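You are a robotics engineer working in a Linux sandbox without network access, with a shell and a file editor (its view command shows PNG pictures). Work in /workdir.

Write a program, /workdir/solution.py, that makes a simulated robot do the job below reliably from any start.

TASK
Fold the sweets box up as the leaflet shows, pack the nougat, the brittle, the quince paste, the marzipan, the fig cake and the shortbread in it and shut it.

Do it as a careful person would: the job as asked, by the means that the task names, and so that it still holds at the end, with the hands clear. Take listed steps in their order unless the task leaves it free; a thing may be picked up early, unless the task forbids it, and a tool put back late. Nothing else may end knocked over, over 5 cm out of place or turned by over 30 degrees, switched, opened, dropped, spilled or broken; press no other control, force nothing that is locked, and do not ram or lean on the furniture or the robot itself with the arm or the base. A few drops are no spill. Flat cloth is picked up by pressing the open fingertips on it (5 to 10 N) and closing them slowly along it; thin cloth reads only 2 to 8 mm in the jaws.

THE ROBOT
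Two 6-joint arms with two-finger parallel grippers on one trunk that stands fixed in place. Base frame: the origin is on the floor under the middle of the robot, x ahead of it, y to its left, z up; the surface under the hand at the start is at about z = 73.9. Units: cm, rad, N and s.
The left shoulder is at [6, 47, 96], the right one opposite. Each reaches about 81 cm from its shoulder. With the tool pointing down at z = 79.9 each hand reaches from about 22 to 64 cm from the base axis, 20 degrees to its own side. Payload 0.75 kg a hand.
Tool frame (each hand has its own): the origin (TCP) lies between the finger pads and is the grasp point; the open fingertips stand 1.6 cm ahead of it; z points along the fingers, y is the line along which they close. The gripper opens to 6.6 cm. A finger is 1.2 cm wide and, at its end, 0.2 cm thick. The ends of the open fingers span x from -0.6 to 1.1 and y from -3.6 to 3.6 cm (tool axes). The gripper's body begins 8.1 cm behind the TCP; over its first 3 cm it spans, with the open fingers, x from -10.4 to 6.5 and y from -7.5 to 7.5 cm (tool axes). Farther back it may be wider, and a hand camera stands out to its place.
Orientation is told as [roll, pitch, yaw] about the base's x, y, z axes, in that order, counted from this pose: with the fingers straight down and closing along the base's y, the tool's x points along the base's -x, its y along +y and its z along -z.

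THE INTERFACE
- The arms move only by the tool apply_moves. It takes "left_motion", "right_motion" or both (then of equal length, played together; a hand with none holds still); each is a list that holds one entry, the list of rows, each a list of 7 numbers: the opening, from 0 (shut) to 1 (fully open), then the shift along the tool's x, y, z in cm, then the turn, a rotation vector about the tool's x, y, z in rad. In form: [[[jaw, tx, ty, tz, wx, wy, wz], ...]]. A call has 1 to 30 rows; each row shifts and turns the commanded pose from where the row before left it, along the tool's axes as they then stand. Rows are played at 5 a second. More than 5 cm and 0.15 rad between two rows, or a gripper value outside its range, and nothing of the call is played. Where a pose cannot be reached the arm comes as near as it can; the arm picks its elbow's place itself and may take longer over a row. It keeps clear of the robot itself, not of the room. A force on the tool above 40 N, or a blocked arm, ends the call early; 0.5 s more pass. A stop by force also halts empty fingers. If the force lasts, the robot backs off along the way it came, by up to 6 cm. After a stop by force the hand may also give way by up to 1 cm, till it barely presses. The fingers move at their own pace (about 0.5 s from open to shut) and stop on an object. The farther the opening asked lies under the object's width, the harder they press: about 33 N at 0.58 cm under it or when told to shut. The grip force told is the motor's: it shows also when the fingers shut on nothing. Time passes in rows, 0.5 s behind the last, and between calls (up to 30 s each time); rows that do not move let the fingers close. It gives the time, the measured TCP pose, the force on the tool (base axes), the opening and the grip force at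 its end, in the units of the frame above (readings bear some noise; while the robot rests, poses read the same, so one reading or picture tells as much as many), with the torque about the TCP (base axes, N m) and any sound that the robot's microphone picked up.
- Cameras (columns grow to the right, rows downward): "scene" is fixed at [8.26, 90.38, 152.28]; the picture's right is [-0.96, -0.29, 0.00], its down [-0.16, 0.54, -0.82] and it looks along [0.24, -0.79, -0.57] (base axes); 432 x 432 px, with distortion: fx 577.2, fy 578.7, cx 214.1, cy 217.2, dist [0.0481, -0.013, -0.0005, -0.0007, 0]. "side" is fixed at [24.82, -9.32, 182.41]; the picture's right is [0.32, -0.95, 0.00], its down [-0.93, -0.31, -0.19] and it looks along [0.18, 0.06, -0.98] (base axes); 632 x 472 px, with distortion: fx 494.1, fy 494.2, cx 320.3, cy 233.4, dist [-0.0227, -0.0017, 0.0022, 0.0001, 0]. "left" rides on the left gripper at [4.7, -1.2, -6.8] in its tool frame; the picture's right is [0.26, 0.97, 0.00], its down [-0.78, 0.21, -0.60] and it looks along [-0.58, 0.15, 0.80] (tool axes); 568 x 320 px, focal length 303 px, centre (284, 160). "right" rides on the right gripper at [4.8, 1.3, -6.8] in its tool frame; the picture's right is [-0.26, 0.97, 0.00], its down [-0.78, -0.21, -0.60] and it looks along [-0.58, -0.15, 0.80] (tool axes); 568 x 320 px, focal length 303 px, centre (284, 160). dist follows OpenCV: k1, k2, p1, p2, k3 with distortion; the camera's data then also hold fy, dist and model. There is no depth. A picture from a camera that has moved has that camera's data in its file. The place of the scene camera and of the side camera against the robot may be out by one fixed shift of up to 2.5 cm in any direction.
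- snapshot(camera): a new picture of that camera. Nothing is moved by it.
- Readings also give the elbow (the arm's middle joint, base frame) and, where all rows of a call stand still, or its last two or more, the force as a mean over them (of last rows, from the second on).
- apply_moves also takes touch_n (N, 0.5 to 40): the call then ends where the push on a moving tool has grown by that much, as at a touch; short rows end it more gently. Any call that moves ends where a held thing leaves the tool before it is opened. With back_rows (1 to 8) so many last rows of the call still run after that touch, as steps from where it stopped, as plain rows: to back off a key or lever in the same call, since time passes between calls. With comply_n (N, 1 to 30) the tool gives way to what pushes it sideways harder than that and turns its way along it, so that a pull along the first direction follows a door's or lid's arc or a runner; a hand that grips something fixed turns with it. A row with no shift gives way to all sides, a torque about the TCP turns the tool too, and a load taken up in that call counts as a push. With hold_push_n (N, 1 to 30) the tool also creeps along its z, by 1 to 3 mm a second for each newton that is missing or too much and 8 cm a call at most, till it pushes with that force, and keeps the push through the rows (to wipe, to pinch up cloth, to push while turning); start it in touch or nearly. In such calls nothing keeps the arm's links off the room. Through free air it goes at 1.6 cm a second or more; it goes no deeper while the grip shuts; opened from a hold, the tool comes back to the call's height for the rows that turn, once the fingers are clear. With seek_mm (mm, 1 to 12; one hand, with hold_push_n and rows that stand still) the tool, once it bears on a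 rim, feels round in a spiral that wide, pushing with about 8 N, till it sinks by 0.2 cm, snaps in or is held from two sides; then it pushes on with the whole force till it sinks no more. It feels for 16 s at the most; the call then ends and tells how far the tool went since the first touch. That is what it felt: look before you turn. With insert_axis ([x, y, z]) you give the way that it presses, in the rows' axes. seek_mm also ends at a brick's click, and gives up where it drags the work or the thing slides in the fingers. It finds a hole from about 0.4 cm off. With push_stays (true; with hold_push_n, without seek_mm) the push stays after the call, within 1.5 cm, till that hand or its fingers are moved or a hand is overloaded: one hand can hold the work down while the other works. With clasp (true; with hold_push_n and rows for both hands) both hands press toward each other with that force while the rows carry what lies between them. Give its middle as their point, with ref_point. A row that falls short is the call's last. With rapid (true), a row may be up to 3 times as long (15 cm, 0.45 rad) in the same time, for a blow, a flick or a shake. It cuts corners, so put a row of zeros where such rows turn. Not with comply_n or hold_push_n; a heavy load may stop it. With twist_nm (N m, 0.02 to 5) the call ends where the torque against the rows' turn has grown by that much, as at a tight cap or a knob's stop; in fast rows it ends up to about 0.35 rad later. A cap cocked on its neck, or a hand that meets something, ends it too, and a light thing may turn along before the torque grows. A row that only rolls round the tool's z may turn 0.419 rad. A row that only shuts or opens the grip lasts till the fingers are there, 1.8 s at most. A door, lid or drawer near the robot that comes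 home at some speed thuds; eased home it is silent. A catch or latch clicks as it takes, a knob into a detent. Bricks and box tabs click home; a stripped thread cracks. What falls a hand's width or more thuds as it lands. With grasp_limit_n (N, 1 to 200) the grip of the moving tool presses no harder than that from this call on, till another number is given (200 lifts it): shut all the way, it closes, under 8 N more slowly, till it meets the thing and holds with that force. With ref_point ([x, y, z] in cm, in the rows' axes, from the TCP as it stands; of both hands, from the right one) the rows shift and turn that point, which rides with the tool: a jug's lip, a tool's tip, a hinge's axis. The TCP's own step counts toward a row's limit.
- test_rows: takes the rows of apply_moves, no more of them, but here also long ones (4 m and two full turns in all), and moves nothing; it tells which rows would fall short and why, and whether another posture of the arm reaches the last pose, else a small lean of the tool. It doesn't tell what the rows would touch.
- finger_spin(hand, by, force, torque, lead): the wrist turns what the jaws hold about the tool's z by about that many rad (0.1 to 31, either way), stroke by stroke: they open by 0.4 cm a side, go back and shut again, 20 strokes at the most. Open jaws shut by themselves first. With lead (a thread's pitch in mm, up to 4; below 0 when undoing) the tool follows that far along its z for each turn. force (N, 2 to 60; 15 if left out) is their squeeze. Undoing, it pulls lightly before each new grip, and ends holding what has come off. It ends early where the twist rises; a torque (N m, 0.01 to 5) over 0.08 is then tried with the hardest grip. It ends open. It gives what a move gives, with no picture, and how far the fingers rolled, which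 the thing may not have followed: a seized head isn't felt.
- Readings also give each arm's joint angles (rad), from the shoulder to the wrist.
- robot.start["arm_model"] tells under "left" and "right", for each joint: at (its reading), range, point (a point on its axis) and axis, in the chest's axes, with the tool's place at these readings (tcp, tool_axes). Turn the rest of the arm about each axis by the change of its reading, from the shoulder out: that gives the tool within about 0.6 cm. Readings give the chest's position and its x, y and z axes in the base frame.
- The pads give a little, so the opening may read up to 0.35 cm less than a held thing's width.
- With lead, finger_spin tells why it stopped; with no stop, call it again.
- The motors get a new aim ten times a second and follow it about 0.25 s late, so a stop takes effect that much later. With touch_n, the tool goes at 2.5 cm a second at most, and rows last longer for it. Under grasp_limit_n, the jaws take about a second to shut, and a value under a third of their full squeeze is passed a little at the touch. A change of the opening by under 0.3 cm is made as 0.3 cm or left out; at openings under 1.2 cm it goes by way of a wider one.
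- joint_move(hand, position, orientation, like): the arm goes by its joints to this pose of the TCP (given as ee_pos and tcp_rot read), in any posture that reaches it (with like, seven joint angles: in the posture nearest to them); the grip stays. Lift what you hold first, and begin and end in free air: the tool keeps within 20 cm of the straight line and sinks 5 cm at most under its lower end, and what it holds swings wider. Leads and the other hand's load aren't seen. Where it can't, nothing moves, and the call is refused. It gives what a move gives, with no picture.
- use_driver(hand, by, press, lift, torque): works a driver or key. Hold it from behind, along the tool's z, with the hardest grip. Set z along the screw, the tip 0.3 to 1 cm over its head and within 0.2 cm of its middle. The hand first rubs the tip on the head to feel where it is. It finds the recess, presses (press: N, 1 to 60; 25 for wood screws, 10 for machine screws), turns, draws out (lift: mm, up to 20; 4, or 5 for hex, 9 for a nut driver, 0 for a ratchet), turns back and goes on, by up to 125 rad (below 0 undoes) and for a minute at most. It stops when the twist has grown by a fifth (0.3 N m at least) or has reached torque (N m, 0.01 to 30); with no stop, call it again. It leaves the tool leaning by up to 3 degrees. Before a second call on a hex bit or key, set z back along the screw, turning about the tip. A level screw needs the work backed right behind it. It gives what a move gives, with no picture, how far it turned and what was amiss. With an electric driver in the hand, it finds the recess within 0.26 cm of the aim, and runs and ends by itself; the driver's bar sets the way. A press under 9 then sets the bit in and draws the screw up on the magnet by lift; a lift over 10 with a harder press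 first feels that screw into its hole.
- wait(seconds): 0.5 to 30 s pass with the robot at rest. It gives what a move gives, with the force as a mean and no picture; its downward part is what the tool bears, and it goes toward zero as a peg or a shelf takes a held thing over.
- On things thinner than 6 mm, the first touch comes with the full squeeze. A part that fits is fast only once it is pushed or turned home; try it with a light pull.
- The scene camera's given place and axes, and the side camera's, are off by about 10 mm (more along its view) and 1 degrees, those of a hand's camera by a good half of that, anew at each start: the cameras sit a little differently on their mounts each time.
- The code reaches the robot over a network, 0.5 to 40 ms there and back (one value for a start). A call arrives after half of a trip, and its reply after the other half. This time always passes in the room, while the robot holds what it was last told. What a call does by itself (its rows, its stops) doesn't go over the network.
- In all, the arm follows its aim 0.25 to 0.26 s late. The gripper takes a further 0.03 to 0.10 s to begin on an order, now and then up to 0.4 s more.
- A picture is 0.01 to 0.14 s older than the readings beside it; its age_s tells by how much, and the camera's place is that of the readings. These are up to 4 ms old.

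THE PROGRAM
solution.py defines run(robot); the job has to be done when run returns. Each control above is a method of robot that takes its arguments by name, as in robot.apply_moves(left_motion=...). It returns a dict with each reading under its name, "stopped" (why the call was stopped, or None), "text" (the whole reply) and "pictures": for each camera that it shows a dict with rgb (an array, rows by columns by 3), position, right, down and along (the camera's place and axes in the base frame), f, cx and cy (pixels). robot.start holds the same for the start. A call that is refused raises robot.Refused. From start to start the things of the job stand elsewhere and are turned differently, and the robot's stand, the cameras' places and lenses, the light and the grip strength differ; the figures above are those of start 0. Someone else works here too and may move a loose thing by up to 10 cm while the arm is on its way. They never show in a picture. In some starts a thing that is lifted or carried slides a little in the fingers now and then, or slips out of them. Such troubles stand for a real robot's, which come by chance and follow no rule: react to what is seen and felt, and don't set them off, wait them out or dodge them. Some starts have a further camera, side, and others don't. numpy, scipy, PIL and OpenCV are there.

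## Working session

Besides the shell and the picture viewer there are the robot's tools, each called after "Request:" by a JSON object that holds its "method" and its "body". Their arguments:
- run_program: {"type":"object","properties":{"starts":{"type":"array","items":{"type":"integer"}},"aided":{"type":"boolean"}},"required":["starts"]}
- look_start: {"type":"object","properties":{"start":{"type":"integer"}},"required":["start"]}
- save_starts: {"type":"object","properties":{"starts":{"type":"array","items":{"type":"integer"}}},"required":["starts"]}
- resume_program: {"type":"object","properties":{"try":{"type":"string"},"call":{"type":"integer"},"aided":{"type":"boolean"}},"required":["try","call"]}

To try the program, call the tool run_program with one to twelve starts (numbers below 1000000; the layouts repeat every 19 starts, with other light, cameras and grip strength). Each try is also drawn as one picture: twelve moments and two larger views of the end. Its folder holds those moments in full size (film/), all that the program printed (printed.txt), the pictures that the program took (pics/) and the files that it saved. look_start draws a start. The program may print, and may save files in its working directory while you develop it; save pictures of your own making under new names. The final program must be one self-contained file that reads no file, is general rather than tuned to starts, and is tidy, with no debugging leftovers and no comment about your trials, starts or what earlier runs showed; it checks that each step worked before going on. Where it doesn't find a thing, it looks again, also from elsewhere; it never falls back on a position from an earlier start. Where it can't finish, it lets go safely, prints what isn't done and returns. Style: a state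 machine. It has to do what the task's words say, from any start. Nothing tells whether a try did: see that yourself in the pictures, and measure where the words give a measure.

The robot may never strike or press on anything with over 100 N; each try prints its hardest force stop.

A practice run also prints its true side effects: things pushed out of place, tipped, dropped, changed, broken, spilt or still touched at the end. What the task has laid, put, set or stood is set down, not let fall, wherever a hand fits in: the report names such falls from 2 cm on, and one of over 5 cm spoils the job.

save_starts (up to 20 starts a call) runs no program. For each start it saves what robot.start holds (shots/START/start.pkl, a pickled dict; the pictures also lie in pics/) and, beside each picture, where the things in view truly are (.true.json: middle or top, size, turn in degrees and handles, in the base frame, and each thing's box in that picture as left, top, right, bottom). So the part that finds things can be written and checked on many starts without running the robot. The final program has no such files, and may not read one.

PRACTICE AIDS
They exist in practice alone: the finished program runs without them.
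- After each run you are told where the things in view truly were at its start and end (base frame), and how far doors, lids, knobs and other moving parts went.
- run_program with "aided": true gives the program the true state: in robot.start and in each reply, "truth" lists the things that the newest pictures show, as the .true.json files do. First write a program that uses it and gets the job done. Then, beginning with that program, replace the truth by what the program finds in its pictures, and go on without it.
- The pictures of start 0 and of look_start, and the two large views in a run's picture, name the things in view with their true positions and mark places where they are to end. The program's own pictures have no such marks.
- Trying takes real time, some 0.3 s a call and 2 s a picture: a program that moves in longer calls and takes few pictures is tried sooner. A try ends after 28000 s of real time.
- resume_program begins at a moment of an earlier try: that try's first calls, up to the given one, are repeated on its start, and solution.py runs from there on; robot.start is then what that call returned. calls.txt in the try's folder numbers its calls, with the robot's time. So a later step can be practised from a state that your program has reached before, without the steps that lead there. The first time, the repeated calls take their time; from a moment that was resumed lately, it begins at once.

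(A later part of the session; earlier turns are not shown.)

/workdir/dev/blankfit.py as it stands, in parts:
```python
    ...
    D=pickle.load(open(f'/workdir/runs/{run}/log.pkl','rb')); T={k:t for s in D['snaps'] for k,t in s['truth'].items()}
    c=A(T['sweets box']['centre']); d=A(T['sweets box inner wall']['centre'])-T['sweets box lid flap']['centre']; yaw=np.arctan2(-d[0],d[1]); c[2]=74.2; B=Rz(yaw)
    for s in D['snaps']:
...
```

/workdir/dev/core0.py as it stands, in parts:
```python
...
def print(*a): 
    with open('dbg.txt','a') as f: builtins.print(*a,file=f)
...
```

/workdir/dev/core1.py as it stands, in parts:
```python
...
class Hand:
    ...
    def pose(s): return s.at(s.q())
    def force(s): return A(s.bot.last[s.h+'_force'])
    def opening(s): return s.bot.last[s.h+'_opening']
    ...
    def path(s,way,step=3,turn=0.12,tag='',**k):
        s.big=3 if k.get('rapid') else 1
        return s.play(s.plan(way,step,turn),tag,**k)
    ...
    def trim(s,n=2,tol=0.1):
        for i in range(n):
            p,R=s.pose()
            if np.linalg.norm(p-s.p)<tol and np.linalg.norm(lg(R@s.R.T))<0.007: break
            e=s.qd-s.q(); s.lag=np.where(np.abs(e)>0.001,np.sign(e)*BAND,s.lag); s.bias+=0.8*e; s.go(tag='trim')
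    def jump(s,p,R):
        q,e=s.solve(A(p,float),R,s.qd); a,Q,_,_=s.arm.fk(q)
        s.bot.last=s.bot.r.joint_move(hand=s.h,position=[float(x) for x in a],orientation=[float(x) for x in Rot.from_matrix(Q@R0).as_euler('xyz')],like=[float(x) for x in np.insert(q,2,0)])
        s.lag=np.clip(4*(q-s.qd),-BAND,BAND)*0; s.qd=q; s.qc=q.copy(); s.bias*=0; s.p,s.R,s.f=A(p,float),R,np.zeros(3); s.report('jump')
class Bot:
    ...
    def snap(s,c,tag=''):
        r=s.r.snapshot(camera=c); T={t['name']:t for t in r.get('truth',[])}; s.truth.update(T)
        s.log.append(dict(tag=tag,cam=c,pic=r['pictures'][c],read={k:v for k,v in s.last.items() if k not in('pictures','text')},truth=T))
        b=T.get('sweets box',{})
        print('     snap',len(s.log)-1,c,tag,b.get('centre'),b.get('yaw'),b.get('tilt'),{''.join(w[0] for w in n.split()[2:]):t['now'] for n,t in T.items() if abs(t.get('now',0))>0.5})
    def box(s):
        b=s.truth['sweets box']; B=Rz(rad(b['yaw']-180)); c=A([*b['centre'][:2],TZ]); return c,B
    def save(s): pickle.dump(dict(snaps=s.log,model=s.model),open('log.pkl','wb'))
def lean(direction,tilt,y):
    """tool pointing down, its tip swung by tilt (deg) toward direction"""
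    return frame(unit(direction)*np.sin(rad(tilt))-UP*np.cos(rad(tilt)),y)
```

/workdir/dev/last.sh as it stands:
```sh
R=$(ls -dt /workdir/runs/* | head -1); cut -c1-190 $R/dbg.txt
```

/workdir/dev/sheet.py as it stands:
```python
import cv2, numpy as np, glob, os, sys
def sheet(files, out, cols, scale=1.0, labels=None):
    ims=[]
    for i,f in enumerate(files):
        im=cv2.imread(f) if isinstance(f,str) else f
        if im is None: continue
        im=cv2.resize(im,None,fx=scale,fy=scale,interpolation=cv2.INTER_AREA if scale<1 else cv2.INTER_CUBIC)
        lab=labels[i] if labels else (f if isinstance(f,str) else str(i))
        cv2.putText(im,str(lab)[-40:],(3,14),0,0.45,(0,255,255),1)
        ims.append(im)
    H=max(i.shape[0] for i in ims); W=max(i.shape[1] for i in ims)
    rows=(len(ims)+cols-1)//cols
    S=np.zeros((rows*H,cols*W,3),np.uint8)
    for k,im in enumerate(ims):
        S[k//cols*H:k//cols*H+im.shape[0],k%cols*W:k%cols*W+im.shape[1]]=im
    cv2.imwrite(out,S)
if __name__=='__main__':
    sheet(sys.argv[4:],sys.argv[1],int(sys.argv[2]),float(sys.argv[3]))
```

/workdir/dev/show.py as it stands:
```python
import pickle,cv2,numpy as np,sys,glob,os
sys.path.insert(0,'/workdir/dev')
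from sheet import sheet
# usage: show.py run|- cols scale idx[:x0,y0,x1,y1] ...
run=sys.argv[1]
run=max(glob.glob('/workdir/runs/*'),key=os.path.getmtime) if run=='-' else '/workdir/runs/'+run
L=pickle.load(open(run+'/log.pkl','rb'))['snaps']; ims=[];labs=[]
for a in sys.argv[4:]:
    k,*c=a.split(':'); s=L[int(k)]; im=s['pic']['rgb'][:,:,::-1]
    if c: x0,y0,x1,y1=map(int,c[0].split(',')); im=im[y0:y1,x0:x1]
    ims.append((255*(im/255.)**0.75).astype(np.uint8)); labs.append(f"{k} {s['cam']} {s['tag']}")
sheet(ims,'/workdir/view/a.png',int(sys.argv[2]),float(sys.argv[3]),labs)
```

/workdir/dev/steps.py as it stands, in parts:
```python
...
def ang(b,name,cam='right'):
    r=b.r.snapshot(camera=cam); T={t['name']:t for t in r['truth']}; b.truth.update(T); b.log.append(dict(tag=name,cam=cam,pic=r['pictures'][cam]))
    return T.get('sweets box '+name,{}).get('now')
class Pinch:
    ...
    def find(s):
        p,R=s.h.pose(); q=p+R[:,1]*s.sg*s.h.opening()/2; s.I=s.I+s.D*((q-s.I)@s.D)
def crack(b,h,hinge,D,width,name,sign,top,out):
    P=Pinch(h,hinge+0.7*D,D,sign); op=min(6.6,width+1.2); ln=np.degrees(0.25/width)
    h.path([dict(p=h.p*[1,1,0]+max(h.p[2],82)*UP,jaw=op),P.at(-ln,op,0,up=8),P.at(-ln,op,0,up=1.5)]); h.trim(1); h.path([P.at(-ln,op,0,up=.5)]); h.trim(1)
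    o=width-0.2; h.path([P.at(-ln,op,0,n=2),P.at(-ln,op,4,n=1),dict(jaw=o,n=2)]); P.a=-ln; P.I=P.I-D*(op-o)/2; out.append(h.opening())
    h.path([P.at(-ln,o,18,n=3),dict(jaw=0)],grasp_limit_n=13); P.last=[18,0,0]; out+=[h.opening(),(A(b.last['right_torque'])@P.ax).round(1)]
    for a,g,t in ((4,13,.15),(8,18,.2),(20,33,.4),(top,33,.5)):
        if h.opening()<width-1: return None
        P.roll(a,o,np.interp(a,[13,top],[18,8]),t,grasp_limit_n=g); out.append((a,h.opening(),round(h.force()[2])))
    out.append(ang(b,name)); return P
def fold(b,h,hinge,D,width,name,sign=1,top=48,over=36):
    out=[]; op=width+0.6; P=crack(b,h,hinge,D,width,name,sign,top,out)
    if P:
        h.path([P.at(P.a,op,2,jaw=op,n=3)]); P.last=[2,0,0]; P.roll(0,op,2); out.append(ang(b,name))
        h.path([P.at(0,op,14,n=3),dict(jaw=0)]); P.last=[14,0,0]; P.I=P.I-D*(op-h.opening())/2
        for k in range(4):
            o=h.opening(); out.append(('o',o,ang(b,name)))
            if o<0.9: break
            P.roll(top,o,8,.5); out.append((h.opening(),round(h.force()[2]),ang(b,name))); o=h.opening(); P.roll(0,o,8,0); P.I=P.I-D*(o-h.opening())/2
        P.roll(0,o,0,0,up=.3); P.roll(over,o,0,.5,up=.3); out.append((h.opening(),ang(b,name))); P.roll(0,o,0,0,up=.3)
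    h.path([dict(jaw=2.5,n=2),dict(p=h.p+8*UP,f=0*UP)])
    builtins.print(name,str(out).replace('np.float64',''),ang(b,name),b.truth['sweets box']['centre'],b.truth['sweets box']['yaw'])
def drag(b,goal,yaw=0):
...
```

```bash
cd /workdir; bash dev/last.sh | cut -c1-130 | head -12; echo ...; bash dev/last.sh | cut -c1-130 | sed -n '27,75p'
```

```text
 91.7 r jump [ 35.5 -41.8  76.8] e [-0.5 -0.1 -0.8] [-0.4  1.4 -0. ] F [ 2.  1. -3.] j 6.54 0.1 
     snap 0 side  [45.7, -15.7, 74.1] -180.0 0 {'rlw': 60.6}
     snap 1 right  [45.7, -15.7, 74.1] -180.0 0 {'rlw': 60.6}
 94.3 r  [ 37.5 -41.8  76. ] e [-0.4 -0.1 -0.5] [0.1 1.  0.3] F [2. 2. 2.] j 6.54 0.1 
 95.1 r trim [ 37.9 -41.8  76.3] e [ 0.  -0.1 -0.2] [-0.2  0.2 -0.6] F [ 2.  0. -2.] j 6.54 0.1 
 95.8 r trim [ 37.7 -41.7  76.5] e [-0.1 -0.  -0. ] [ 0.  -0.1  0.2] F [ 5.  0. -3.] j 6.54 0.3 
 99.4 r  [ 39.3 -41.7  75. ] e [-0.2 -0.  -0. ] [-0.3 -0.3  1.4] F [-2.  1. 14.] j 2.54 0.1 
101.7 r  [ 37.6 -41.7  75.9] e [-0.3 -0.  -0.1] [-0.4  0.1  0.6] F [ 4.  1. -4.] j 6.34 0.0 
105.7 r  [ 39.4 -41.7  74.5] e [-0.3  0.   0.1] [-0.4  0.2  0.8] F [1. 1. 8.] j 1.89 0.0 
108.7 r  [ 37.5 -41.7  75.9] e [-0.3  0.  -0.1] [-0.3  0.4  0.7] F [ 4.  0. -3.] j 6.38 0.1 
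112.7 r  [ 39.3 -41.7  74.5] e [-0.5  0.   0.1] [-0.   0.3  1.1] F [2. 2. 7.] j 1.89 0.0 
126.2 r  [ 37.5 -41.7  76.1] e [-0.3 -0.   0.1] [-0.3  0.4  0.8] F [ 4.  1. -4.] j 6.37 0.0 
...
UNREACHABLE right [ 35.2  -41.7   75.26] 31.48
UNREACHABLE right [ 35.36 -41.7   75.32] 27.06
UNREACHABLE right [ 35.52 -41.7   75.37] 3.25
176.1 r  [ 35.6 -41.7  75.8] e [-0.4  0.   0.2] [0.2 0.2 0.3] F [-6. -1.  3.] j 3.97 0.1 
UNREACHABLE right [ 35.52 -41.7   75.37] 3.25
UNREACHABLE right [ 35.36 -41.7   75.32] 27.06
UNREACHABLE right [ 35.2  -41.7   75.26] 31.49
UNREACHABLE right [ 35.04 -41.7   75.2 ] 33.32
181.1 r  [ 34.7 -42.   75.3] e [-0.3 -0.3  0.1] [-60.9   0.1  73.2] F [ 2. -0.  3.] j 0.0 19.3 
UNREACHABLE right [ 35.2  -41.7   75.26] 31.48
UNREACHABLE right [ 35.36 -41.7   75.32] 27.06
UNREACHABLE right [ 35.52 -41.7   75.37] 3.25
206.3 r  [ 35.6 -41.6  75.8] e [-0.4  0.1  0.3] [-0.1  0.1  0.1] F [-5. -1.  2.] j 3.98 0.0 
207.5 r  [ 35.7 -41.6  84.6] e [-0.3  0.1  0. ] [0.  0.1 0.2] F [ 0.  1. -3.] j 4.0 0.0 
208.4 r  [ 35.6 -41.6  84.7] e [-0.4  0.1  0.1] [0.  0.3 0.2] F [ 0.  0. -4.] j 5.7 0.1 
210.6 r jump [ 51.5 -51.2  81.4] e [-0.5  0.1 -0.6] [0.  1.1 0.1] F [-6.  1.  1.] j 5.7 0.1 
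211.8 r  [ 51.4 -51.1  74.6] e [-0.6  0.2 -0.9] [0.4 1.2 0.3] F [1. 0. 2.] j 5.7 0.0 
212.5 r trim [ 51.7 -51.2  74.9] e [-0.3  0.1 -0.6] [-0.   0.6 -0.1] F [ 1.  0. -3.] j 5.7 0.1 
213.2 r trim [ 52.  -51.3  75.4] e [-0.   0.1 -0.1] [-0.   0.2 -0.1] F [-0.  0. -4.] j 5.7 0.0 
214.0 r  [ 52.2 -51.3  74.8] e [0.2 0.1 0.3] [ 0.1 -0.3  0.1] F [-2. -0.  2.] j 5.7 0.0 
214.7 r trim [ 52.1 -51.4  74.4] e [ 0.1 -0.1 -0.1] [-0.3 -0.1 -0.3] F [ 1. -1.  2.] j 5.7 0.1 
216.5 r  [ 52.  -51.4  74.1] e [-0.  -0.1  0.1] [-0.6  0.2  0.2] F [-5.  2. 11.] j 4.18 4.5 
217.6 r  [ 52.  -51.4  74.1] e [ 0.  -0.1  0. ] [-1.6  0.1  0.8] F [ 1.  3. 22.] j 4.18 4.3 
223.2 r  [ 52.  -51.4  74.1] e [ 0.  -0.1  0.1] [-1.7  0.1  1. ] F [-1.  3. 22.] j 4.14 14.0 
224.5 r  [ 51.3 -50.   74.6] e [-0.7  0.8 -1. ] [ 4.5 -0.2 -3.7] F [-0. -1.  7.] j 0.93 0.0 
225.9 r  [ 52.1 -51.7  76.5] e [ 0.  -0.  -0.1] [-0.3  0.  -0.1] F [ 6.  1. -4.] j 5.78 0.1 
227.0 r  [ 52.  -51.7  84.5] e [ 0.  -0.  -0.2] [-0.2  0.1  0.2] F [ 1. -0. -4.] j 5.78 0.1 
227.8 r  [ 52.1 -51.7  84.5] e [ 0.1 -0.  -0.1] [-0.1  0.1  0. ] F [ 0.  1. -3.] j 5.78 0.1 
229.6 r jump [ 51.  -51.1  80.2] e [-1.   0.2 -1.8] [0.2 3.  0.1] F [ 2.  1. -2.] j 5.78 0.1 
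230.7 r  [ 51.4 -51.1  74.6] e [-0.6  0.2 -0.9] [0.2 1.1 0.1] F [ 1. -0.  2.] j 5.78 0.0 
231.5 r trim [ 51.7 -51.3  74.9] e [-0.3  0.  -0.6] [ 0.   1.1 -0.2] F [-0.  1. -4.] j 5.78 0.1 
232.2 r trim [ 52.  -51.3  75.4] e [ 0.   0.  -0.1] [-0.1 -0.2  0. ] F [ 6. -0. -4.] j 5.78 0.0 
233.0 r  [ 52.1 -51.3  74.7] e [0.1 0.  0.2] [ 0.  -0.4  0.3] F [-0.  0.  2.] j 5.78 0.0 
233.7 r trim [ 52.  -51.3  74.5] e [ 0. -0. -0.] [ 0.1 -0.   0.1] F [-6.  1.  1.] j 5.78 0.0 
235.7 r  [ 52.1 -51.5  74.1] e [ 0.1 -0.2  0.1] [-0.5  0.   0.3] F [-4. -0.  8.] j 4.06 1.0 
237.0 r  [ 52.2 -51.6  74.1] e [ 0.2 -0.3  0. ] [-1.6 -0.1  1.4] F [-2.  3. 21.] j 4.11 2.0 
242.5 r  [ 52.2 -51.5  74.1] e [ 0.2 -0.2  0.1] [-1.8  0.1  1.5] F [-2.  2. 20.] j 3.81 14.8 
244.3 r  [ 51.1 -49.9  74.2] e [-0.9  1.1 -1.3] [ 4.5  0.3 -3.7] F [-2. -1.  7.] j 0.0 4.5 
245.7 r  [ 52.1 -51.8  76.4] e [ 0.1  0.  -0.2] [-0.1  0.4  0.3] F [ 6.  2. -3.] j 5.74 0.1 
246.8 r  [ 52.  -51.8  84.3] e [-0.1 -0.  -0.3] [ 0.1  0.2 -0.1] F [ 0. -0. -3.] j 5.74 0.0 
247.6 r  [ 52.  -51.8  84.4] e [-0.1 -0.  -0.2] [ 0.1  0.2 -0.1] F [ 2.  1. -5.] j 5.74 0.0 
249.3 r jump [ 51.2 -51.5  80.2] e [-1.   0.2 -1.8] [0.  2.7 0.3] F [-1. -0. -3.] j 5.74 0.1 
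250.5 r  [ 51.6 -51.4  74.5] e [-0.6  0.2 -1. ] [0.1 1.2 0.4] F [2. 0. 1.] j 5.74 0.1 
251.2 r trim [ 51.9 -51.5  74.9] e [-0.3  0.1 -0.6] [ 0.2  1.  -0.3] F [ 1. -0. -4.] j 5.74 0.1 
252.0 r trim [ 52.2 -51.6  75.4] e [-0.1 -0.  -0.1] [0.  0.4 0.1] F [ 5.  0. -3.] j 5.74 0.0 
252.7 r  [ 52.4 -51.8  74.8] e [ 0.1 -0.1  0.3] [-0.3 -0.5  0. ] F [1. 1. 2.] j 5.74 0.1 
253.4 r trim [ 52.1 -51.6  74.5] e [-0.1  0.  -0. ] [0.2 0.2 0.1] F [-6.  1.  3.] j 5.74 0.1 
255.6 r  [ 52.5 -51.7  74.1] e [ 0.3 -0.1  0.1] [-0.2 -0.6  0.6] F [-0.  1.  9.] j 4.05 1.0 
256.7 r  [ 52.5 -51.7  74.1] e [ 0.3 -0.1  0.1] [-1.3 -0.3  1.1] F [-0.  3. 15.] j 4.06 1.3 
```

View /workdir/runs/027_start17/film.png

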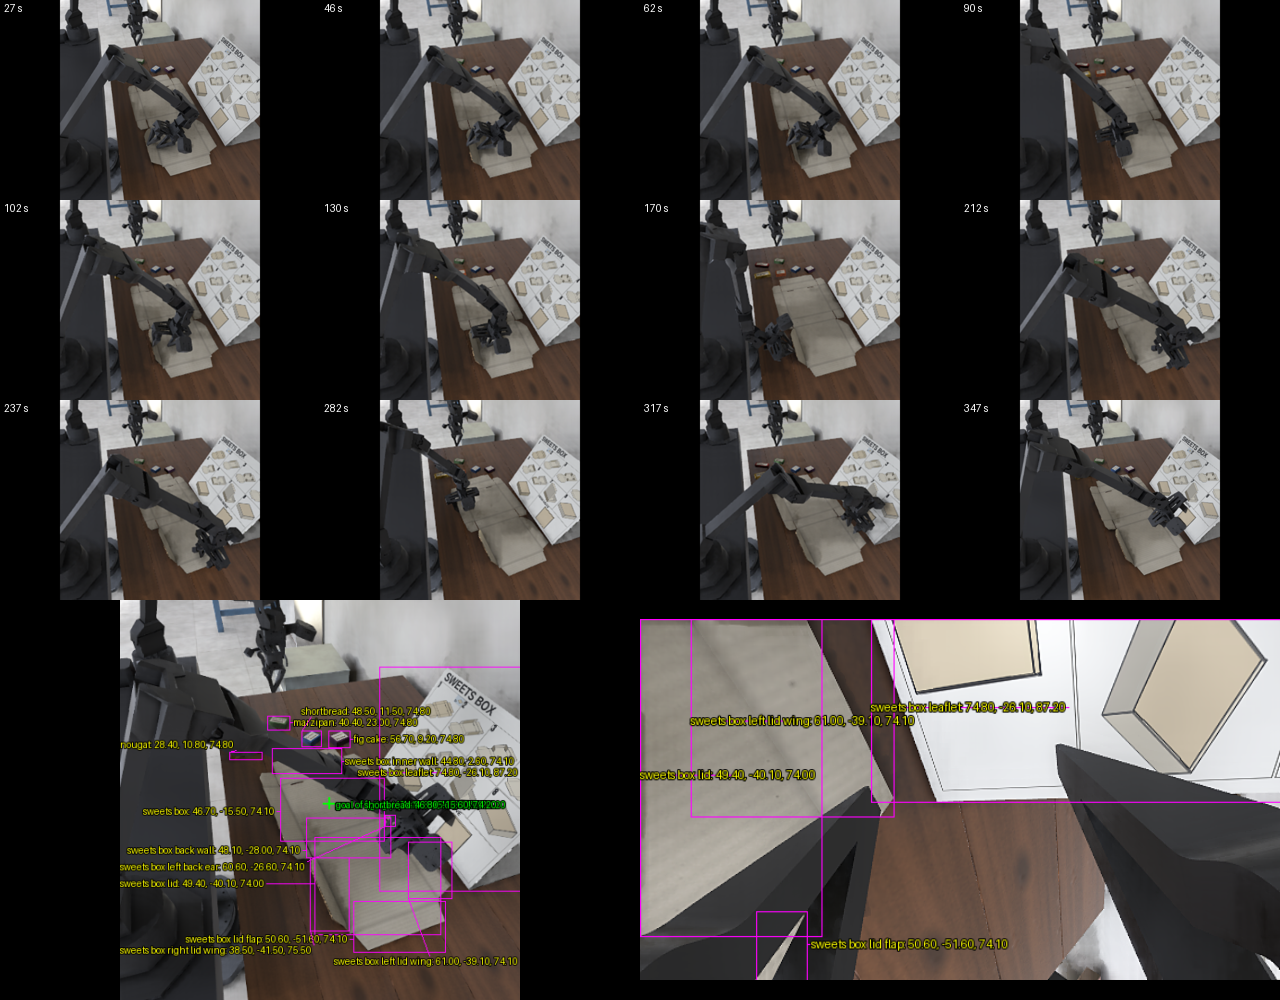

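```bash
cd /workdir
cat > solution.py <<'E'
import sys; sys.path.insert(0,'/workdir/dev')
from steps import *
def P_(*a): builtins.print(*[str(x).replace('np.float64','') for x in a])
def crack(b,hinge,D0,w,name,sg=1,press=18,grip=14,sweep=True):
  h=b.R
  for k in range(3):
    c,B=b.box(); D=B@A(D0); ax=np.cross(UP,D); out=[]; op=min(6.6,w+1.6); ln=np.degrees(0.3/w); M=c+B@A([*hinge,.15])-D*w/2
    at=lambda l,f,up=0,**k:dict(p=M+up*UP,R=lean(D,l,D*sg),f=-f*UP,**k)
    ml=lambda:round(np.degrees(np.arcsin(h.pose()[1][:,2]@D)),1); tq=lambda:round(A(b.last['right_torque'])@ax,2)
    s=at(ln,0,8); h.path([dict(p=h.p*[1,1,0]+max(82,h.p[2])*UP,jaw=op)],grasp_limit_n=200); h.jump(s['p'],s['R'])
    h.path([at(ln,0,1.5)]); h.trim(); h.path([at(ln,0,.5)]); h.trim(1); o=w-.05
    h.path([at(ln,0,n=2),at(ln,4,n=1),dict(jaw=o,n=2)]); out.append((h.opening(),b.last['right_finger_force'],ml()))
    h.path([at(ln,press,n=3)]); out.append((ml(),tq(),round(h.force()[2])))
    if k==0:
        sw=[]
        for d in (1,2,3,2,1,0,-1,-2,-3,-2,-1,0): h.path([at(ln+d,press)]); sw.append((d,ml(),tq()))
        P_('sweep',round(ln,1),sw)
    h.path([at(ln-.5,press)]); h.path([dict(jaw=0)],grasp_limit_n=grip); out+=[(h.opening(),ml(),tq())]
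    o=h.opening(); P=Pinch(h,M+D*o/2+.15*UP,D,sg); P.find()
    def pa(a,f):
        d=P.at(a,o,f); d['m']=d['m']*np.clip((a+ln)/6,0,1); return d
    r=h.path([pa(a,np.interp(a,[10,45],[press,press*.6])) for a in (-ln+2,1,5,11,19,27,35,43)],turn=.149); P.a=43
    out.append((r['stopped'],h.opening(),ang(b,name),round(h.force()[2])))
    P.find(); o=h.opening(); h.path([P.at(P.a,o,0,up=.3,n=2),P.at(P.a,op,0,jaw=op,n=2,up=.4)],grasp_limit_n=200)
    h.path([dict(p=h.p+8*UP,f=0*UP)]); a=ang(b,name)
    P_(name,out,a,(b.box()[0]-c)[:2])
    if a and a>8: break
def run(robot):
    b=Bot(robot,17); b.snap('side'); b.snap('right')
    crack(b,(0,-34.35),(0,1,0),4.14,'lid flap')
    crack(b,(9.7,-26),(-1,0,0),4.12,'left lid wing',sg=-1)
    crack(b,(10.15,-6),(-1,0,0),4.89,'left side',sg=-1)
    crack(b,(-10.15,-2),(1,0,0),4.89,'right side',sg=-1)
    b.snap('scene'); b.save()
E
```

```text
(no output)
```

Request:
{"method": "run_program", "body": {"starts": [17], "aided": true}}

```text
start 17: the program ran to its end; ended at 282 s after 242 calls; force stops 0; side effects: none; picture: runs/028_start17/film.png
truly, at the start (base frame, cm): sweets box middle [41.2, -15.1, 74.0], turned -179.0 degrees; nougat middle [28.4, 10.8, 74.8], turned 5.0 degrees; sweets box inside top [41.2, -15.3, 74.2], turned -179.0 degrees; brittle middle [29.3, 21.3, 74.8], turned -24.0 degrees; quince paste middle [39.0, 9.9, 74.8], turned -4.0 degrees; marzipan middle [40.4, 23.0, 74.8], turned -30.0 degrees; fig cake middle [56.7, 9.2, 74.8], turned 20.0 degrees; shortbread middle [48.5, 11.5, 74.8], turned 36.0 degrees; sweets box inner wall middle [40.9, 3.0, 74.0], turned to 0.0 degrees (shut 90.0, open 0.0); sweets box right side middle [28.6, -15.4, 74.0], turned to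 0.0 degrees (shut 90.0, open 0.0); sweets box wall top middle [40.9, 0.3, 74.0], turned to -0.0 degrees (shut 90.0, open 0.0); sweets box right front ear middle [28.4, -2.6, 74.0], turned to -0.0 degrees (shut 90.0, open 0.0); sweets box front wall middle [41.0, -2.5, 74.0], turned to -0.0 degrees (shut 90.0, open 0.0); sweets box right back ear middle [28.8, -27.9, 74.0], turned to 0.0 degrees (shut 90.0, open 0.0); sweets box back wall middle [41.4, -27.8, 74.0], turned to -0.0 degrees (shut 90.0, open 0.0); sweets box left side middle [53.8, -14.9, 74.0], turned to 0.0 degrees (shut 90.0, open 0.0)
truly, at the end (base frame, cm): sweets box middle [46.4, -14.6, 74.1], turned -173.0 degrees; nougat middle [28.4, 10.8, 74.8], turned 5.0 degrees; sweets box inside top [46.4, -14.8, 74.2], turned -173.0 degrees; brittle middle [29.3, 21.3, 74.8], turned -24.0 degrees; quince paste middle [39.0, 9.9, 74.8], turned -4.0 degrees; marzipan middle [40.4, 23.0, 74.8], turned -30.0 degrees; fig cake middle [56.7, 9.2, 74.8], turned 20.0 degrees; shortbread middle [48.5, 11.5, 74.8], turned 36.0 degrees; sweets box right side middle [33.9, -16.1, 74.1], turned to -0.0 degrees (shut 90.0, open 0.0); sweets box right back ear middle [35.4, -28.6, 74.1], turned to 1.1 degrees (shut 90.0, open 0.0); sweets box right front ear middle [32.4, -3.5, 74.1], turned to 1.3 degrees (shut 90.0, open 0.0); sweets box back wall middle [47.9, -27.2, 74.1], turned to -0.0 degrees (shut 90.0, open 0.0); sweets box right lid wing middle [37.8, -40.9, 74.1], turned to 0.1 degrees (shut 90.0, open 0.0); sweets box front wall middle [44.9, -2.1, 74.1], turned to 0.0 degrees (shut 90.0, open 0.0); sweets box lid middle [49.3, -39.2, 74.1], turned to 0.0 degrees (shut 90.0, open 0.0); sweets box wall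 top middle [44.6, 0.7, 74.1], turned to -0.0 degrees (shut 90.0, open 0.0)
truly, parts that move: sweets box inner wall turns from 90 (shut) to 0 (open) degrees: 0 at the start, 0 to 0 on the way, -0 at the end; sweets box right side turns from 90 (shut) to 0 (open) degrees: 0 at the start, 0 to 2.1 on the way, -0 at the end; sweets box wall top turns from 90 (shut) to 0 (open) degrees: -0 at the start, -0 to -0 on the way, -0 at the end; sweets box right front ear turns from 90 (shut) to 0 (open) degrees: -0 at the start, -0 to 1.3 on the way, 1.3 at the end; sweets box front wall turns from 90 (shut) to 0 (open) degrees: -0 at the start, -0 to -0 on the way, 0 at the end; sweets box right back ear turns from 90 (shut) to 0 (open) degrees: 0 at the start, 0 to 1.3 on the way, 1.1 at the end; sweets box back wall turns from 90 (shut) to 0 (open) degrees: -0 at the start, -0 to -0 on the way, -0 at the end; sweets box left side turns from 90 (shut) to 0 (open) degrees: 0 at the start, 0 to 0 on the way, -0 at the end
sweep 4.2 [(1, (4.4), (0.51)), (2, (5.3), (0.54)), (3, (5.9), (0.58)), (2, (5.2), (0.37)), (1, (4.3), (0.24)), (0, (3.6), (-0.36)), (-1, (2.8), (-0.41)), (-2, (2.0), (-0.37)), (-3, (1.1), (-0.42)), (-2, (1.6), (-0.28)), (-1, (2.7), (-0.32)), (0, (3.4), (-0.41))]
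lid flap [(4.1, 0.0, (4.0)), ((3.9), (-0.46), 23), (3.7, (3.1), (-0.69)), (None, 0.0, 0.0, 8)] 0.1 [ 0.2 -0.6]
lid flap [(4.06, 0.0, (4.1)), ((3.8), (-0.58), 24), (3.65, (3.2), (-0.59)), (None, 0.0, 0.0, 2)] 0.0 [0.2 0. ]
lid flap [(4.19, 1.3, (4.0)), ((3.8), (-0.56), 24), (3.63, (3.3), (-0.64)), (None, 0.0, 0.0, 5)] 0.0 [ 0.1 -0.1]
sweep 4.2 [(1, (4.7), (0.54)), (2, (5.4), (0.59)), (3, (6.2), (0.57)), (2, (5.3), (0.22)), (1, (4.6), (0.17)), (0, (3.4), (-0.39)), (-1, (2.7), (-0.34)), (-2, (1.8), (-0.43)), (-3, (1.1), (-0.39)), (-2, (1.8), (-0.3)), (-1, (2.8), (-0.24)), (0, (3.6), (-0.31))]
left lid wing [(4.14, 0.5, (3.8)), ((3.8), (0.16), 21), (3.94, (3.1), (-0.39)), (None, 0.21, 0.0, 1)] 0.1 [0.  0.1]
left lid wing [(4.14, 0.8, (3.4)), ((3.4), (-0.62), 20), (3.79, (2.7), (-0.34)), (None, 0.0, 0.0, 1)] 0.1 [-0.4  0.7]
left lid wing [(4.19, 3.3, (3.4)), ((3.3), (-0.69), 24), (4.13, (2.6), (-0.15)), (None, 0.0, 0.3, -1)] 0.3 [0.  0.1]
sweep 3.5 [(1, (0.9), (-0.23)), (2, (1.3), (-0.19)), (3, (2.4), (-0.18)), (2, (1.6), (-0.38)), (1, (0.9), (-0.34)), (0, (0.3), (-0.42)), (-1, (-0.7), (-0.38)), (-2, (-1.5), (-0.36)), (-3, (-2.3), (-0.2)), (-2, (-1.5), (-0.32)), (-1, (-0.8), (-0.25)), (0, (0.1), (-0.27))]
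left side [(4.82, 0.5, (0.1)), ((0.0), (-0.43), 17), (0.0, (-0.1), (-0.17)), (None, 0.0, -0.0, 14)] -0.0 [0.5 0.4]
left side [(4.9, 0.4, (0.2)), ((0.0), (-0.46), 13), (0.0, (-0.3), (-0.15)), (None, 0.0, -0.0, 8)] 0.0 [0.7 0.4]
left side [(4.83, 0.7, (0.6)), ((0.6), (-0.35), 12), (0.0, (0.1), (0.12)), (None, 0.0, -0.0, 3)] -0.0 [0.5 0.5]
sweep 3.5 [(1, (4.2), (0.44)), (2, (4.3), (0.38)), (3, (4.9), (0.49)), (2, (4.5), (0.25)), (1, (4.2), (0.4)), (0, (3.9), (0.46)), (-1, (3.5), (-0.27)), (-2, (3.1), (-0.52)), (-3, (2.8), (-0.51)), (-2, (3.0), (-0.26)), (-1, (3.5), (0.22)), (0, (3.8), (0.47))]
right side [(4.93, 2.7, (3.8)), ((3.8), (0.56), 24), (4.34, (3.6), (-0.5)), (None, 4.24, 1.0, 18)] -0.0 [ 0.5 -0.4]
right side [(4.99, 4.3, (3.5)), ((3.6), (0.7), 31), (4.19, (3.6), (-0.53)), (None, 4.21, 1.1, 14)] -0.0 [ 1.4 -0.1]
right side [(4.93, 3.7, (3.7)), ((3.6), (0.53), 24), (4.51, (3.4), (-0.58)), (None, 4.51, 2.1, 17)] -0.0 [ 1.5 -0.5]
```

```bash
cd /workdir; bash dev/last.sh | cut -c1-130 | tail -16; python3 - <<'E'
import pickle
L=pickle.load(open('/workdir/runs/028_start17/log.pkl','rb'))['snaps']
print([(i,s['tag']) for i,s in enumerate(L)])
E
python3 dev/show.py - 2 1.1 2 20 22 24
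```

```text
UNREACHABLE right [ 32.63 -17.84  74.63] 5.83
UNREACHABLE right [ 32.71 -17.83  74.93] 7.82
UNREACHABLE right [ 32.83 -17.82  75.22] 9.44
UNREACHABLE right [ 32.99 -17.79  75.49] 10.81
UNREACHABLE right [ 33.19 -17.77  75.74] 12.03
278.9 r  [ 32.7 -18.   74.1] e [-0.5 -0.2 -1.6] [  3.8 -44.6   3.2] F [-6.  1. 17.] j 4.51 12.3 
UNREACHABLE right [ 33.22 -17.76  75.89] 12.02
UNREACHABLE right [ 33.26 -17.76  76.04] 12.02
UNREACHABLE right [ 32.9  -17.81  76.43] 12.07
UNREACHABLE right [ 32.54 -17.86  76.81] 12.13
280.9 r  [ 30.9 -20.6  74.5] e [-1.6 -2.8 -2.3] [  0.7 -43.4   5. ] F [ 4.  4. -4.] j 6.43 0.1 
UNREACHABLE right [ 32.54 -17.86  79.48] 12.16
UNREACHABLE right [ 32.54 -17.86  82.15] 12.2
UNREACHABLE right [ 32.54 -17.86  84.81] 12.25
282.0 r  [ 27.1 -22.8  81.4] e [-5.4 -4.9 -3.4] [  0.8 -45.1   1.5] F [ 3.  4. -2.] j 6.43 0.1 
     snap 26 scene  [46.4, -14.6, 74.1] -173.0 0 {'rbe': 1.1, 'rfe': 1.3}
[(0, ''), (1, ''), (2, 'lid flap'), (3, 'lid flap'), (4, 'lid flap'), (5, 'lid flap'), (6, 'lid flap'), (7, 'lid flap'), (8, 'left lid wing'), (9, 'left lid wing'), (10, 'left lid wing'), (11, 'left lid wing'), (12, 'left lid wing'), (13, 'left lid wing'), (14, 'left side'), (15, 'left side'), (16, 'left side'), (17, 'left side'), (18, 'left side'), (19, 'left side'), (20, 'right side'), (21, 'right side'), (22, 'right side'), (23, 'right side'), (24, 'right side'), (25, 'right side'), (26, '')]
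```

```bash
cd /workdir
cat > dev/m.py <<'E'
import numpy as np, pickle, builtins
from scipy.spatial.transform import Rotation as Rot
np.set_printoptions(precision=2,suppress=True,linewidth=200,legacy='1.25')
A=np.array; rad=np.radians; deg=np.degrees; norm=np.linalg.norm
R0=np.diag([-1.,1,-1]); UP=A([0,0,1.]); TZ=73.9; IDX=[0,1,3,4,5,6]
TIP=A([0.33,0,1.51]); BAND=rad([.05,.65,.35,.22,.22,.25]); STIFF=A([50,300,250,9,40,10.])
CAL={17:dict(right=[.44,.01,.09,-.68,-.43,1.92],left=[-1.11,1.33,-1.95,-.05,3.81,0]),14:dict(right=[.8,-.36,.89,-1.07,-1.79,-.52],left=[1.55,.72,-.93,-3.84,-.06,1.49])}
def dbg(*a):
    with open('dbg.txt','a') as f: print(*a,file=f)
def Rof(rpy): return Rot.from_euler('xyz',rpy).as_matrix()@R0
def rv(w):
    t=np.sqrt(w[0]**2+w[1]**2+w[2]**2)
    if t<1e-12: return np.eye(3)
    x,y,z=w[0]/t,w[1]/t,w[2]/t; K=A([[0,-z,y],[z,0,-x],[-y,x,0]]); return np.eye(3)+np.sin(t)*K+(1-np.cos(t))*K@K
def lg(R): return Rot.from_matrix(R).as_rotvec()
def unit(v): v=A(v,float); return v/norm(v)
def frame(z,y):
    z=unit(z); y=A(y,float); y=unit(y-z*(y@z)); return np.column_stack([np.cross(y,z),y,z])
def Rz(a): return rv([0,0,a])
def lean(d,t,y): return frame(unit(d)*np.sin(rad(t))-UP*np.cos(rad(t)),y)
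def cs(a): return np.cos(rad(a)),np.sin(rad(a))
class Unreach(Exception): pass
class Arm:
    def __init__(s,m,chest=(0,0,96)):
        s.q0=A(m['at'])[IDX]; s.pt=A(m['point'])[IDX]+chest; s.ax=A([unit(a) for a in A(m['axis'])[IDX]]); s.rng=A(m['range'])[IDX]
        s.p0=A(m['tcp'])+chest; U,_,V=np.linalg.svd(A(m['tool_axes']).T); s.R0=U@V
    def fk(s,q):
        R=np.eye(3); t=np.zeros(3); ax=[]; pt=[]
        for a,p,d in zip(s.ax,s.pt,q-s.q0):
            ax.append(R@a); pt.append(R@p+t); Q=rv(a*d); t=t+R@(p-Q@p); R=R@Q
        p=R@s.p0+t; ax=A(ax); pt=A(pt)
        return p,R@s.R0,np.vstack([np.cross(ax,p-pt).T,ax.T])
    def ik(s,p,R,q):
        q=A(q,float); W=A([1,1,1,20,20,20])
        for i in range(30):
            a,Q,J=s.fk(q); e=np.r_[p-a,lg(R@Q.T)]*W
            if norm(e)<2e-3: break
            J=J*W[:,None]; d=np.linalg.solve(J.T@J+0.3*np.eye(6),J.T@e)
            q=np.clip(q+d*min(1,0.5/np.abs(d).max()),s.rng[:,0],s.rng[:,1])
        return q,norm(e)
class Hand:
    def __init__(s,bot,name,off):
        s.bot=bot; s.h=name; s.arm=Arm(bot.model[name]); s.off=rad(off); s.jaw=min(6.6,bot.last[name+'_opening']); s.anchor()
    def q(s):
        r=s.bot.last; return s.arm.ik(A(r[s.h+'_ee_pos']),Rof(r[s.h+'_tcp_rot']),A(r[s.h+'_joint angles'])[IDX])[0]
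    def at(s,q): p,R,_=s.arm.fk(q+s.off); return p+R@TIP,R
    def pose(s): return s.at(s.q())
    def force(s): return A(s.bot.last[s.h+'_force'])
    def torque(s): return A(s.bot.last[s.h+'_torque'])
    def opening(s): return s.bot.last[s.h+'_opening']
    def anchor(s):
        s.qd=s.q(); s.qc=s.qd.copy(); s.lag=np.zeros(6); s.bias=getattr(s,'bias',np.zeros(6)); s.p,s.R=s.at(s.qd); s.f=np.zeros(3); s.m=np.zeros(3)
    def solve(s,p,R,q):
        q,e=s.arm.ik(p-R@TIP,R,q+s.off); return q-s.off,e
    def posture(s,p,R):
        d=p-21.6*R[:,2]-s.arm.pt[1]; az=np.arctan2(d[1],d[0]); q=s.arm.q0.copy(); q[:5]=az,.4,1.3,0,1.4
        x=s.arm.fk(q)[1].T@R[:,0]; q[5]=np.clip((q[5]+np.arctan2(x[1],x[0])+np.pi)%(2*np.pi)-np.pi,-3,3)
        return s.solve(A(p,float),R,q)
    def margin(s,way):
        q=None; m=9
        for w in way:
            q,e=s.posture(w['p'],w['R']) if q is None else s.solve(w['p'],w['R'],q)
            if e>.05: return -e
            m=min(m,(q-s.arm.rng[:,0]).min(),(s.arm.rng[:,1]-q).min())
        return m
    def row(s,qc,big):
        a,Ra,_=s.arm.fk(s.qc); b,Rb,_=s.arm.fk(qc); s.qc=qc; d=Ra.T@(b-a); w=lg(Ra.T@Rb)
        n=int(max(1,np.ceil(norm(d)/4.9/big),np.ceil(norm(w)/0.149/big)))
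        return [[float(x) for x in (np.clip(s.jaw/6.6,0,1),*(rv(-w*i/n)@d/n),*(w/n))] for i in range(n)]
    def plan(s,way,step=3,turn=0.14,big=1):
        rows=[]
        for w_ in way:
            p=A(w_.get('p',s.p),float); R=w_.get('R',s.R); f=A(w_.get('f',s.f),float); jaw=w_.get('jaw',s.jaw); w=lg(s.R.T@R); j0=s.jaw; m=A(w_.get('m',0*f if 'f' in w_ else s.m),float)
            n=int(max(w_.get('n',1),np.ceil(norm(p-s.p)/step-1e-6),np.ceil(norm(w)/turn-1e-6)))
            for t in np.arange(1,n+1)/n:
                q,e=s.solve(s.p+t*(p-s.p),s.R@rv(w*t),s.qd)
                if e>0.1: raise Unreach(f'{s.h} {s.p+t*(p-s.p)} {e:.2f} {deg(q)}')
                s.lag=np.clip(s.lag+4*(q-s.qd),-BAND,BAND); s.qd=q; J=s.arm.fk(q)[2]; s.jaw=j0+t*(jaw-j0) if w_.get('ramp') else jaw
                F=s.f+t*(f-s.f); M=s.m+t*(m-s.m)+np.cross(s.R@rv(w*t)@TIP,F)/100
                rows+=s.row(q+s.lag+s.bias+(J[:3].T@F/100+J[3:].T@M)/STIFF,big)
            s.p,s.R,s.f,s.m=p,R,f,m
        return rows
    def path(s,way,step=3,turn=0.14,tag='',**k):
        rows=s.plan(way,step,turn,3 if k.get('rapid') else 1)
        for i in range(0,len(rows),30):
            s.bot.last=r=s.bot.r.apply_moves(**{s.h+'_motion':[rows[i:i+30]]},**k)
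            if r['stopped']: break
        s.report(tag)
        if r['stopped']: s.anchor()
        return r
    def report(s,tag):
        p,R=s.pose(); r=s.bot.last
        dbg(f"{r['time_s']:5.1f} {s.h[0]} {tag}",p.round(1),'e',(p-s.p).round(1),deg(lg(R@s.R.T)).round(1),'F',s.force().round(0),'j',s.opening(),r[s.h+'_finger_force'],r['stopped'] or '',*[l for l in r['text'].split('\n') if not l.startswith(('left','right','chest','time_s')) and 'so far' not in l])
    def go(s,tag='',**w): return s.path([w],tag=tag)
    def trim(s,n=2,tol=0.1):
        for i in range(n):
            p,R=s.pose()
            if norm(p-s.p)<tol and norm(lg(R@s.R.T))<0.007: break
            e=s.qd-s.q(); s.lag=np.where(np.abs(e)>0.001,np.sign(e)*BAND,s.lag); s.bias=s.bias+0.8*e; s.path([{}],tag='trim')
    def jump(s,p,R,**_):
        q,e=s.posture(p,R)
        if e>.1: raise Unreach(f'jump {s.h} {p} {e:.2f} {deg(q)}')
        s.lag=np.clip(4*(q-s.qd),-BAND,BAND); s.qc=q+s.bias+s.lag; a,Q,_=s.arm.fk(s.qc)
        s.bot.last=s.bot.r.joint_move(hand=s.h,position=[float(x) for x in a],orientation=[float(x) for x in Rot.from_matrix(Q@R0).as_euler('xyz')],like=[float(x) for x in np.insert(s.qc,2,0)])
        s.qd=q; s.p,s.R,s.f,s.m=A(p,float),R,np.zeros(3),np.zeros(3); s.report('jump')
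    def rise(s,z=10,**k):
        s.path([dict(p=s.p+max(0,TZ+z-s.p[2])*UP,f=0*UP,**k)],grasp_limit_n=200)
    def hover(s,w,jaw,z=10):
        if s.p[2]<TZ+z-1 or abs(jaw-s.jaw)>.1: s.rise(z,jaw=jaw)
        s.jump(w['p']*[1,1,0]+(TZ+z)*UP,w['R'])
PIV={'right side':(-10.15,-.15),'left side':(10.15,-.15),'front wall':(0,10.15),'back wall':(0,-10.15)}
class Bot:
    def __init__(s,robot,start):
        s.r=robot; s.last=robot.start; s.log=[]; s.truth={}
        s.model=pickle.load(open(f'/workdir/shots/{start}/start.pkl','rb'))['arm_model']
        s.L=Hand(s,'left',CAL[start]['left']); s.R=Hand(s,'right',CAL[start]['right'])
    def snap(s,c,tag=''):
        r=s.r.snapshot(camera=c); T={t['name'].replace('sweets box ',''):t for t in r.get('truth',[])}; s.truth.update(T); s.seen=T
        s.log.append(dict(tag=tag,cam=c,pic=r['pictures'][c],read={k:v for k,v in s.last.items() if k not in('pictures','text')},truth=T))
        b=T.get('sweets box')
        if b:
            a=rad(b['yaw']-180); ax=[t['axis'] for n,t in T.items() if n in('front wall','wall top','inner wall')]
            if 'lid' in T and abs(T['lid']['now'])<3 and abs(T.get('back wall',{}).get('now',0))<3: d=A(b['centre'])-T['lid']['centre']; a=np.arctan2(-d[0],d[1])
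            s.B=Rz(a); s.c=A([*b['centre'][:2],TZ])
        dbg('     snap',len(s.log)-1,c,tag,s.state())
    def state(s):
        b=s.truth.get('sweets box',{}); return f"{b.get('centre')} {b.get('yaw')} {b.get('tilt')} "+' '.join(''.join(w[0] for w in n.split())+f"={t['now']:.0f}" for n,t in s.truth.items() if abs(t.get('now',0))>0.7)
    def ang(s,name,cam='right'):
        for c in (cam,'scene','left'):
            s.snap(c,name)
            if name in s.seen: break
        return s.truth.get(name,{}).get('now')
    def W(s,u,v,z): return s.c+s.B@A([u,v,z])
    def save(s): pickle.dump(dict(snaps=s.log,model=s.model),open('log.pkl','wb'))
E
cat > dev/job.py <<'E'
from m import *
FL={'right side':((-10.15,0),(1,0),4.89),'left side':((10.15,-5),(-1,0),4.89),'right lid wing':((-9.7,-26),(1,0),4.12),'left lid wing':((9.7,-26),(-1,0),4.12),'lid flap':((0,-34.35),(0,1),4.14),'inner wall':((0,15.05),(0,-1),5.32)}
class Flap:
    def __init__(s,b,name,h=None):
        s.h=h or b.R; H,D,s.w=FL[name]; s.H=b.W(*H,.3); s.D=b.B@A([*D,0]); s.ax=np.cross(UP,s.D); sc=[]
        for s.sg in (1,-1): sc.append((min(.3,s.h.margin([s.at(1,a,4,up=u) for a,u in ((-4,10),(-4,0),(20,0),(46,0))]))+.01*(s.at(0,0,0)['R'][:,0]@[-1,0,0]),s.sg))
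        s.sg=max(sc)[1]
    def at(s,d,a,o,press=0,up=0,bear=1,**k):
        R=lean(s.D,-a,s.D*s.sg); r=R[:,1]*s.sg*o/2; f=-press*UP
        return dict(p=s.H+d*s.D+up*UP-r,R=R,f=f,m=bear*np.cross(r,f)/100,**k)
    def inner(s):
        p,R=s.h.pose(); return (p+R[:,1]*s.sg*s.h.opening()/2-s.H)@s.D
    def tilt(s): return -deg(np.arcsin(s.h.pose()[1][:,2]@s.D))
def crack(b,name,press=18,grip=10,dl=0,speed=8,wait=2):
    F=Flap(b,name); h=F.h; w=F.w; op=min(6.6,w+1.9); d=op-w-.45; l=-deg(.3/(w+d-.1))-dl; out=[]
    h.hover(F.at(d,l,op),op); h.path([F.at(d,l,op,up=1.5)]); h.trim(); h.path([F.at(d,l,op,up=.5)]); h.trim(1)
    h.path([F.at(d,l,op,n=2),F.at(d,l,op,press,bear=.3,n=4)]); tq=lambda:round(h.torque()@F.ax,2); out.append(tq())
    for i in range(4):
        if tq()<-.1: break
        l+=.6; h.path([F.at(d,l,op,press,bear=.3)]); out.append(tq())
    o=w+d-.1; d-=.25
    r=h.path([F.at(d,l,o,press,bear=.5,jaw=0,n=wait),F.at(d,l+2,o,press)]+[F.at(d,a,o-.3*a/45,np.interp(a,[15,45],[press,press*.6])) for a in np.r_[2,np.arange(2+speed,43,speed)]],turn=.149,grasp_limit_n=grip)
    out.append((r['stopped'],h.opening(),b.ang(name),round(h.force()[2]))); a=F.tilt(); d=F.inner(); o=h.opening()
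    h.path([F.at(d,a,o,up=.3,n=2),F.at(d,a,op,jaw=op,n=2,up=.4),F.at(d,a,op,up=8)],grasp_limit_n=200)
    c=b.c; a=b.ang(name); print(name,(press,grip,dl,speed),out,a,(b.c-c)[:2]); return a
def drag(b,goal,yaw=0,at=(0,-5)):
    h=b.R; G=Rz(rad(yaw)); goal=A([*goal,TZ]); at=A([*at,.3]); B=b.B
    R=lean(B[:,0],0,B[:,1]); p=b.c+B@at
    h.hover(dict(p=p,R=R),6.6); h.go(p=p+.7*UP); h.trim(); h.path([dict(p=p,n=2),dict(f=-15*UP,n=3)])
    h.path([dict(p=goal+G@at,R=G@B.T@R)],step=1,turn=.05); h.path([dict(f=0*UP,n=2),dict(p=h.p+10*UP)]); b.snap('right'); print('drag',b.state())
E
cat > solution.py <<'E'
import sys; sys.path.insert(0,'/workdir/dev')
from job import *
def run(robot):
    b=Bot(robot,17 if abs(robot.start['right_ee_pos'][0]-pickle.load(open('/workdir/shots/17/start.pkl','rb'))['right_ee_pos'][0])<.2 else 14); b.snap('scene'); b.snap('right')
    try:
        for i in range(3):
            if norm(b.c[:2]-[41,-22])>1 or abs(b.B[1,0])>.05: drag(b,(41,-22))
        for name in ('right side','left side','right lid wing','left lid wing','lid flap','inner wall'):
            for k in (dict(),dict(grip=13,press=22),dict(grip=8,dl=.5)):
                if crack(b,name,**k)>3: break
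    finally: b.snap('scene'); b.save()
E
python3 - <<'E'
import sys; sys.path.insert(0,'/workdir/dev')
from job import *
import os; os.chdir('/tmp')
class R: start=pickle.load(open('/workdir/shots/17/start.pkl','rb'))
b=Bot(R,17); b.c=A([41,-22,TZ]); b.B=np.eye(3)
for n in FL:
    F=Flap(b,n); 
    for F.sg in (1,-1): print(n,F.sg,round(F.h.margin([F.at(1,a,4,up=u) for a,u in ((-4,10),(-4,0),(20,0),(46,0))]),2),deg(F.h.posture(**{k:F.at(1,-4,4)[k] for k in 'pR'})[0]).round(),deg(F.h.posture(**{k:F.at(1,46,4)[k] for k in 'pR'})[0]).round())
E
```

```text
right side 1 0.4 [ 47.  24. 124.  -5.  29. 141.] [ 31.  47.  89.  23.  86. 110.]
right side -1 0.39 [ 48.  24. 123.  -5.  30. -38.] [ 32.  48.  88.  23.  87. -70.]
left side 1 0.38 [ 23.  48.  74.   2.  62. -70.] [  34.   35.  117. -116.   27.   52.]
left side -1 -20.99 [ 22.  48.  75.   2.  62. 110.] [  33.   35.  117. -117.   27.  173.]
right lid wing 1 0.54 [ -4.  14. 147.   2.  16.  84.] [ -2.  39. 107.  -1.  80.  87.]
right lid wing -1 0.54 [ -2.  14. 147.   1.  16. -94.] [ -1.  39. 107.  -0.  80. -92.]
left lid wing 1 0.51 [ -1.  41.  89.   1.  55. -93.] [ -2.  30. 131.  -1. -27. -91.]
left lid wing -1 0.51 [-2. 41. 89.  1. 55. 86.] [ -3.  30. 131.  -3. -27.  90.]
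lid flap 1 0.61 [-19.  28. 115.   7.  38. -25.] [  9.  35. 118. -59.  56.  55.]
lid flap -1 -10.26 [-19.  27. 117.   7.  38. 154.] [   9.   34.  119.  -59.   56. -124.]
inner wall 1 -13.29 [  50.   54.   61.   -2.   68. -130.] [  35.   42.  100.   82.   37. -177.]
inner wall -1 0.25 [50. 55. 59. -2. 69. 49.] [ 35.  43.  99.  80.  37. -34.]
```

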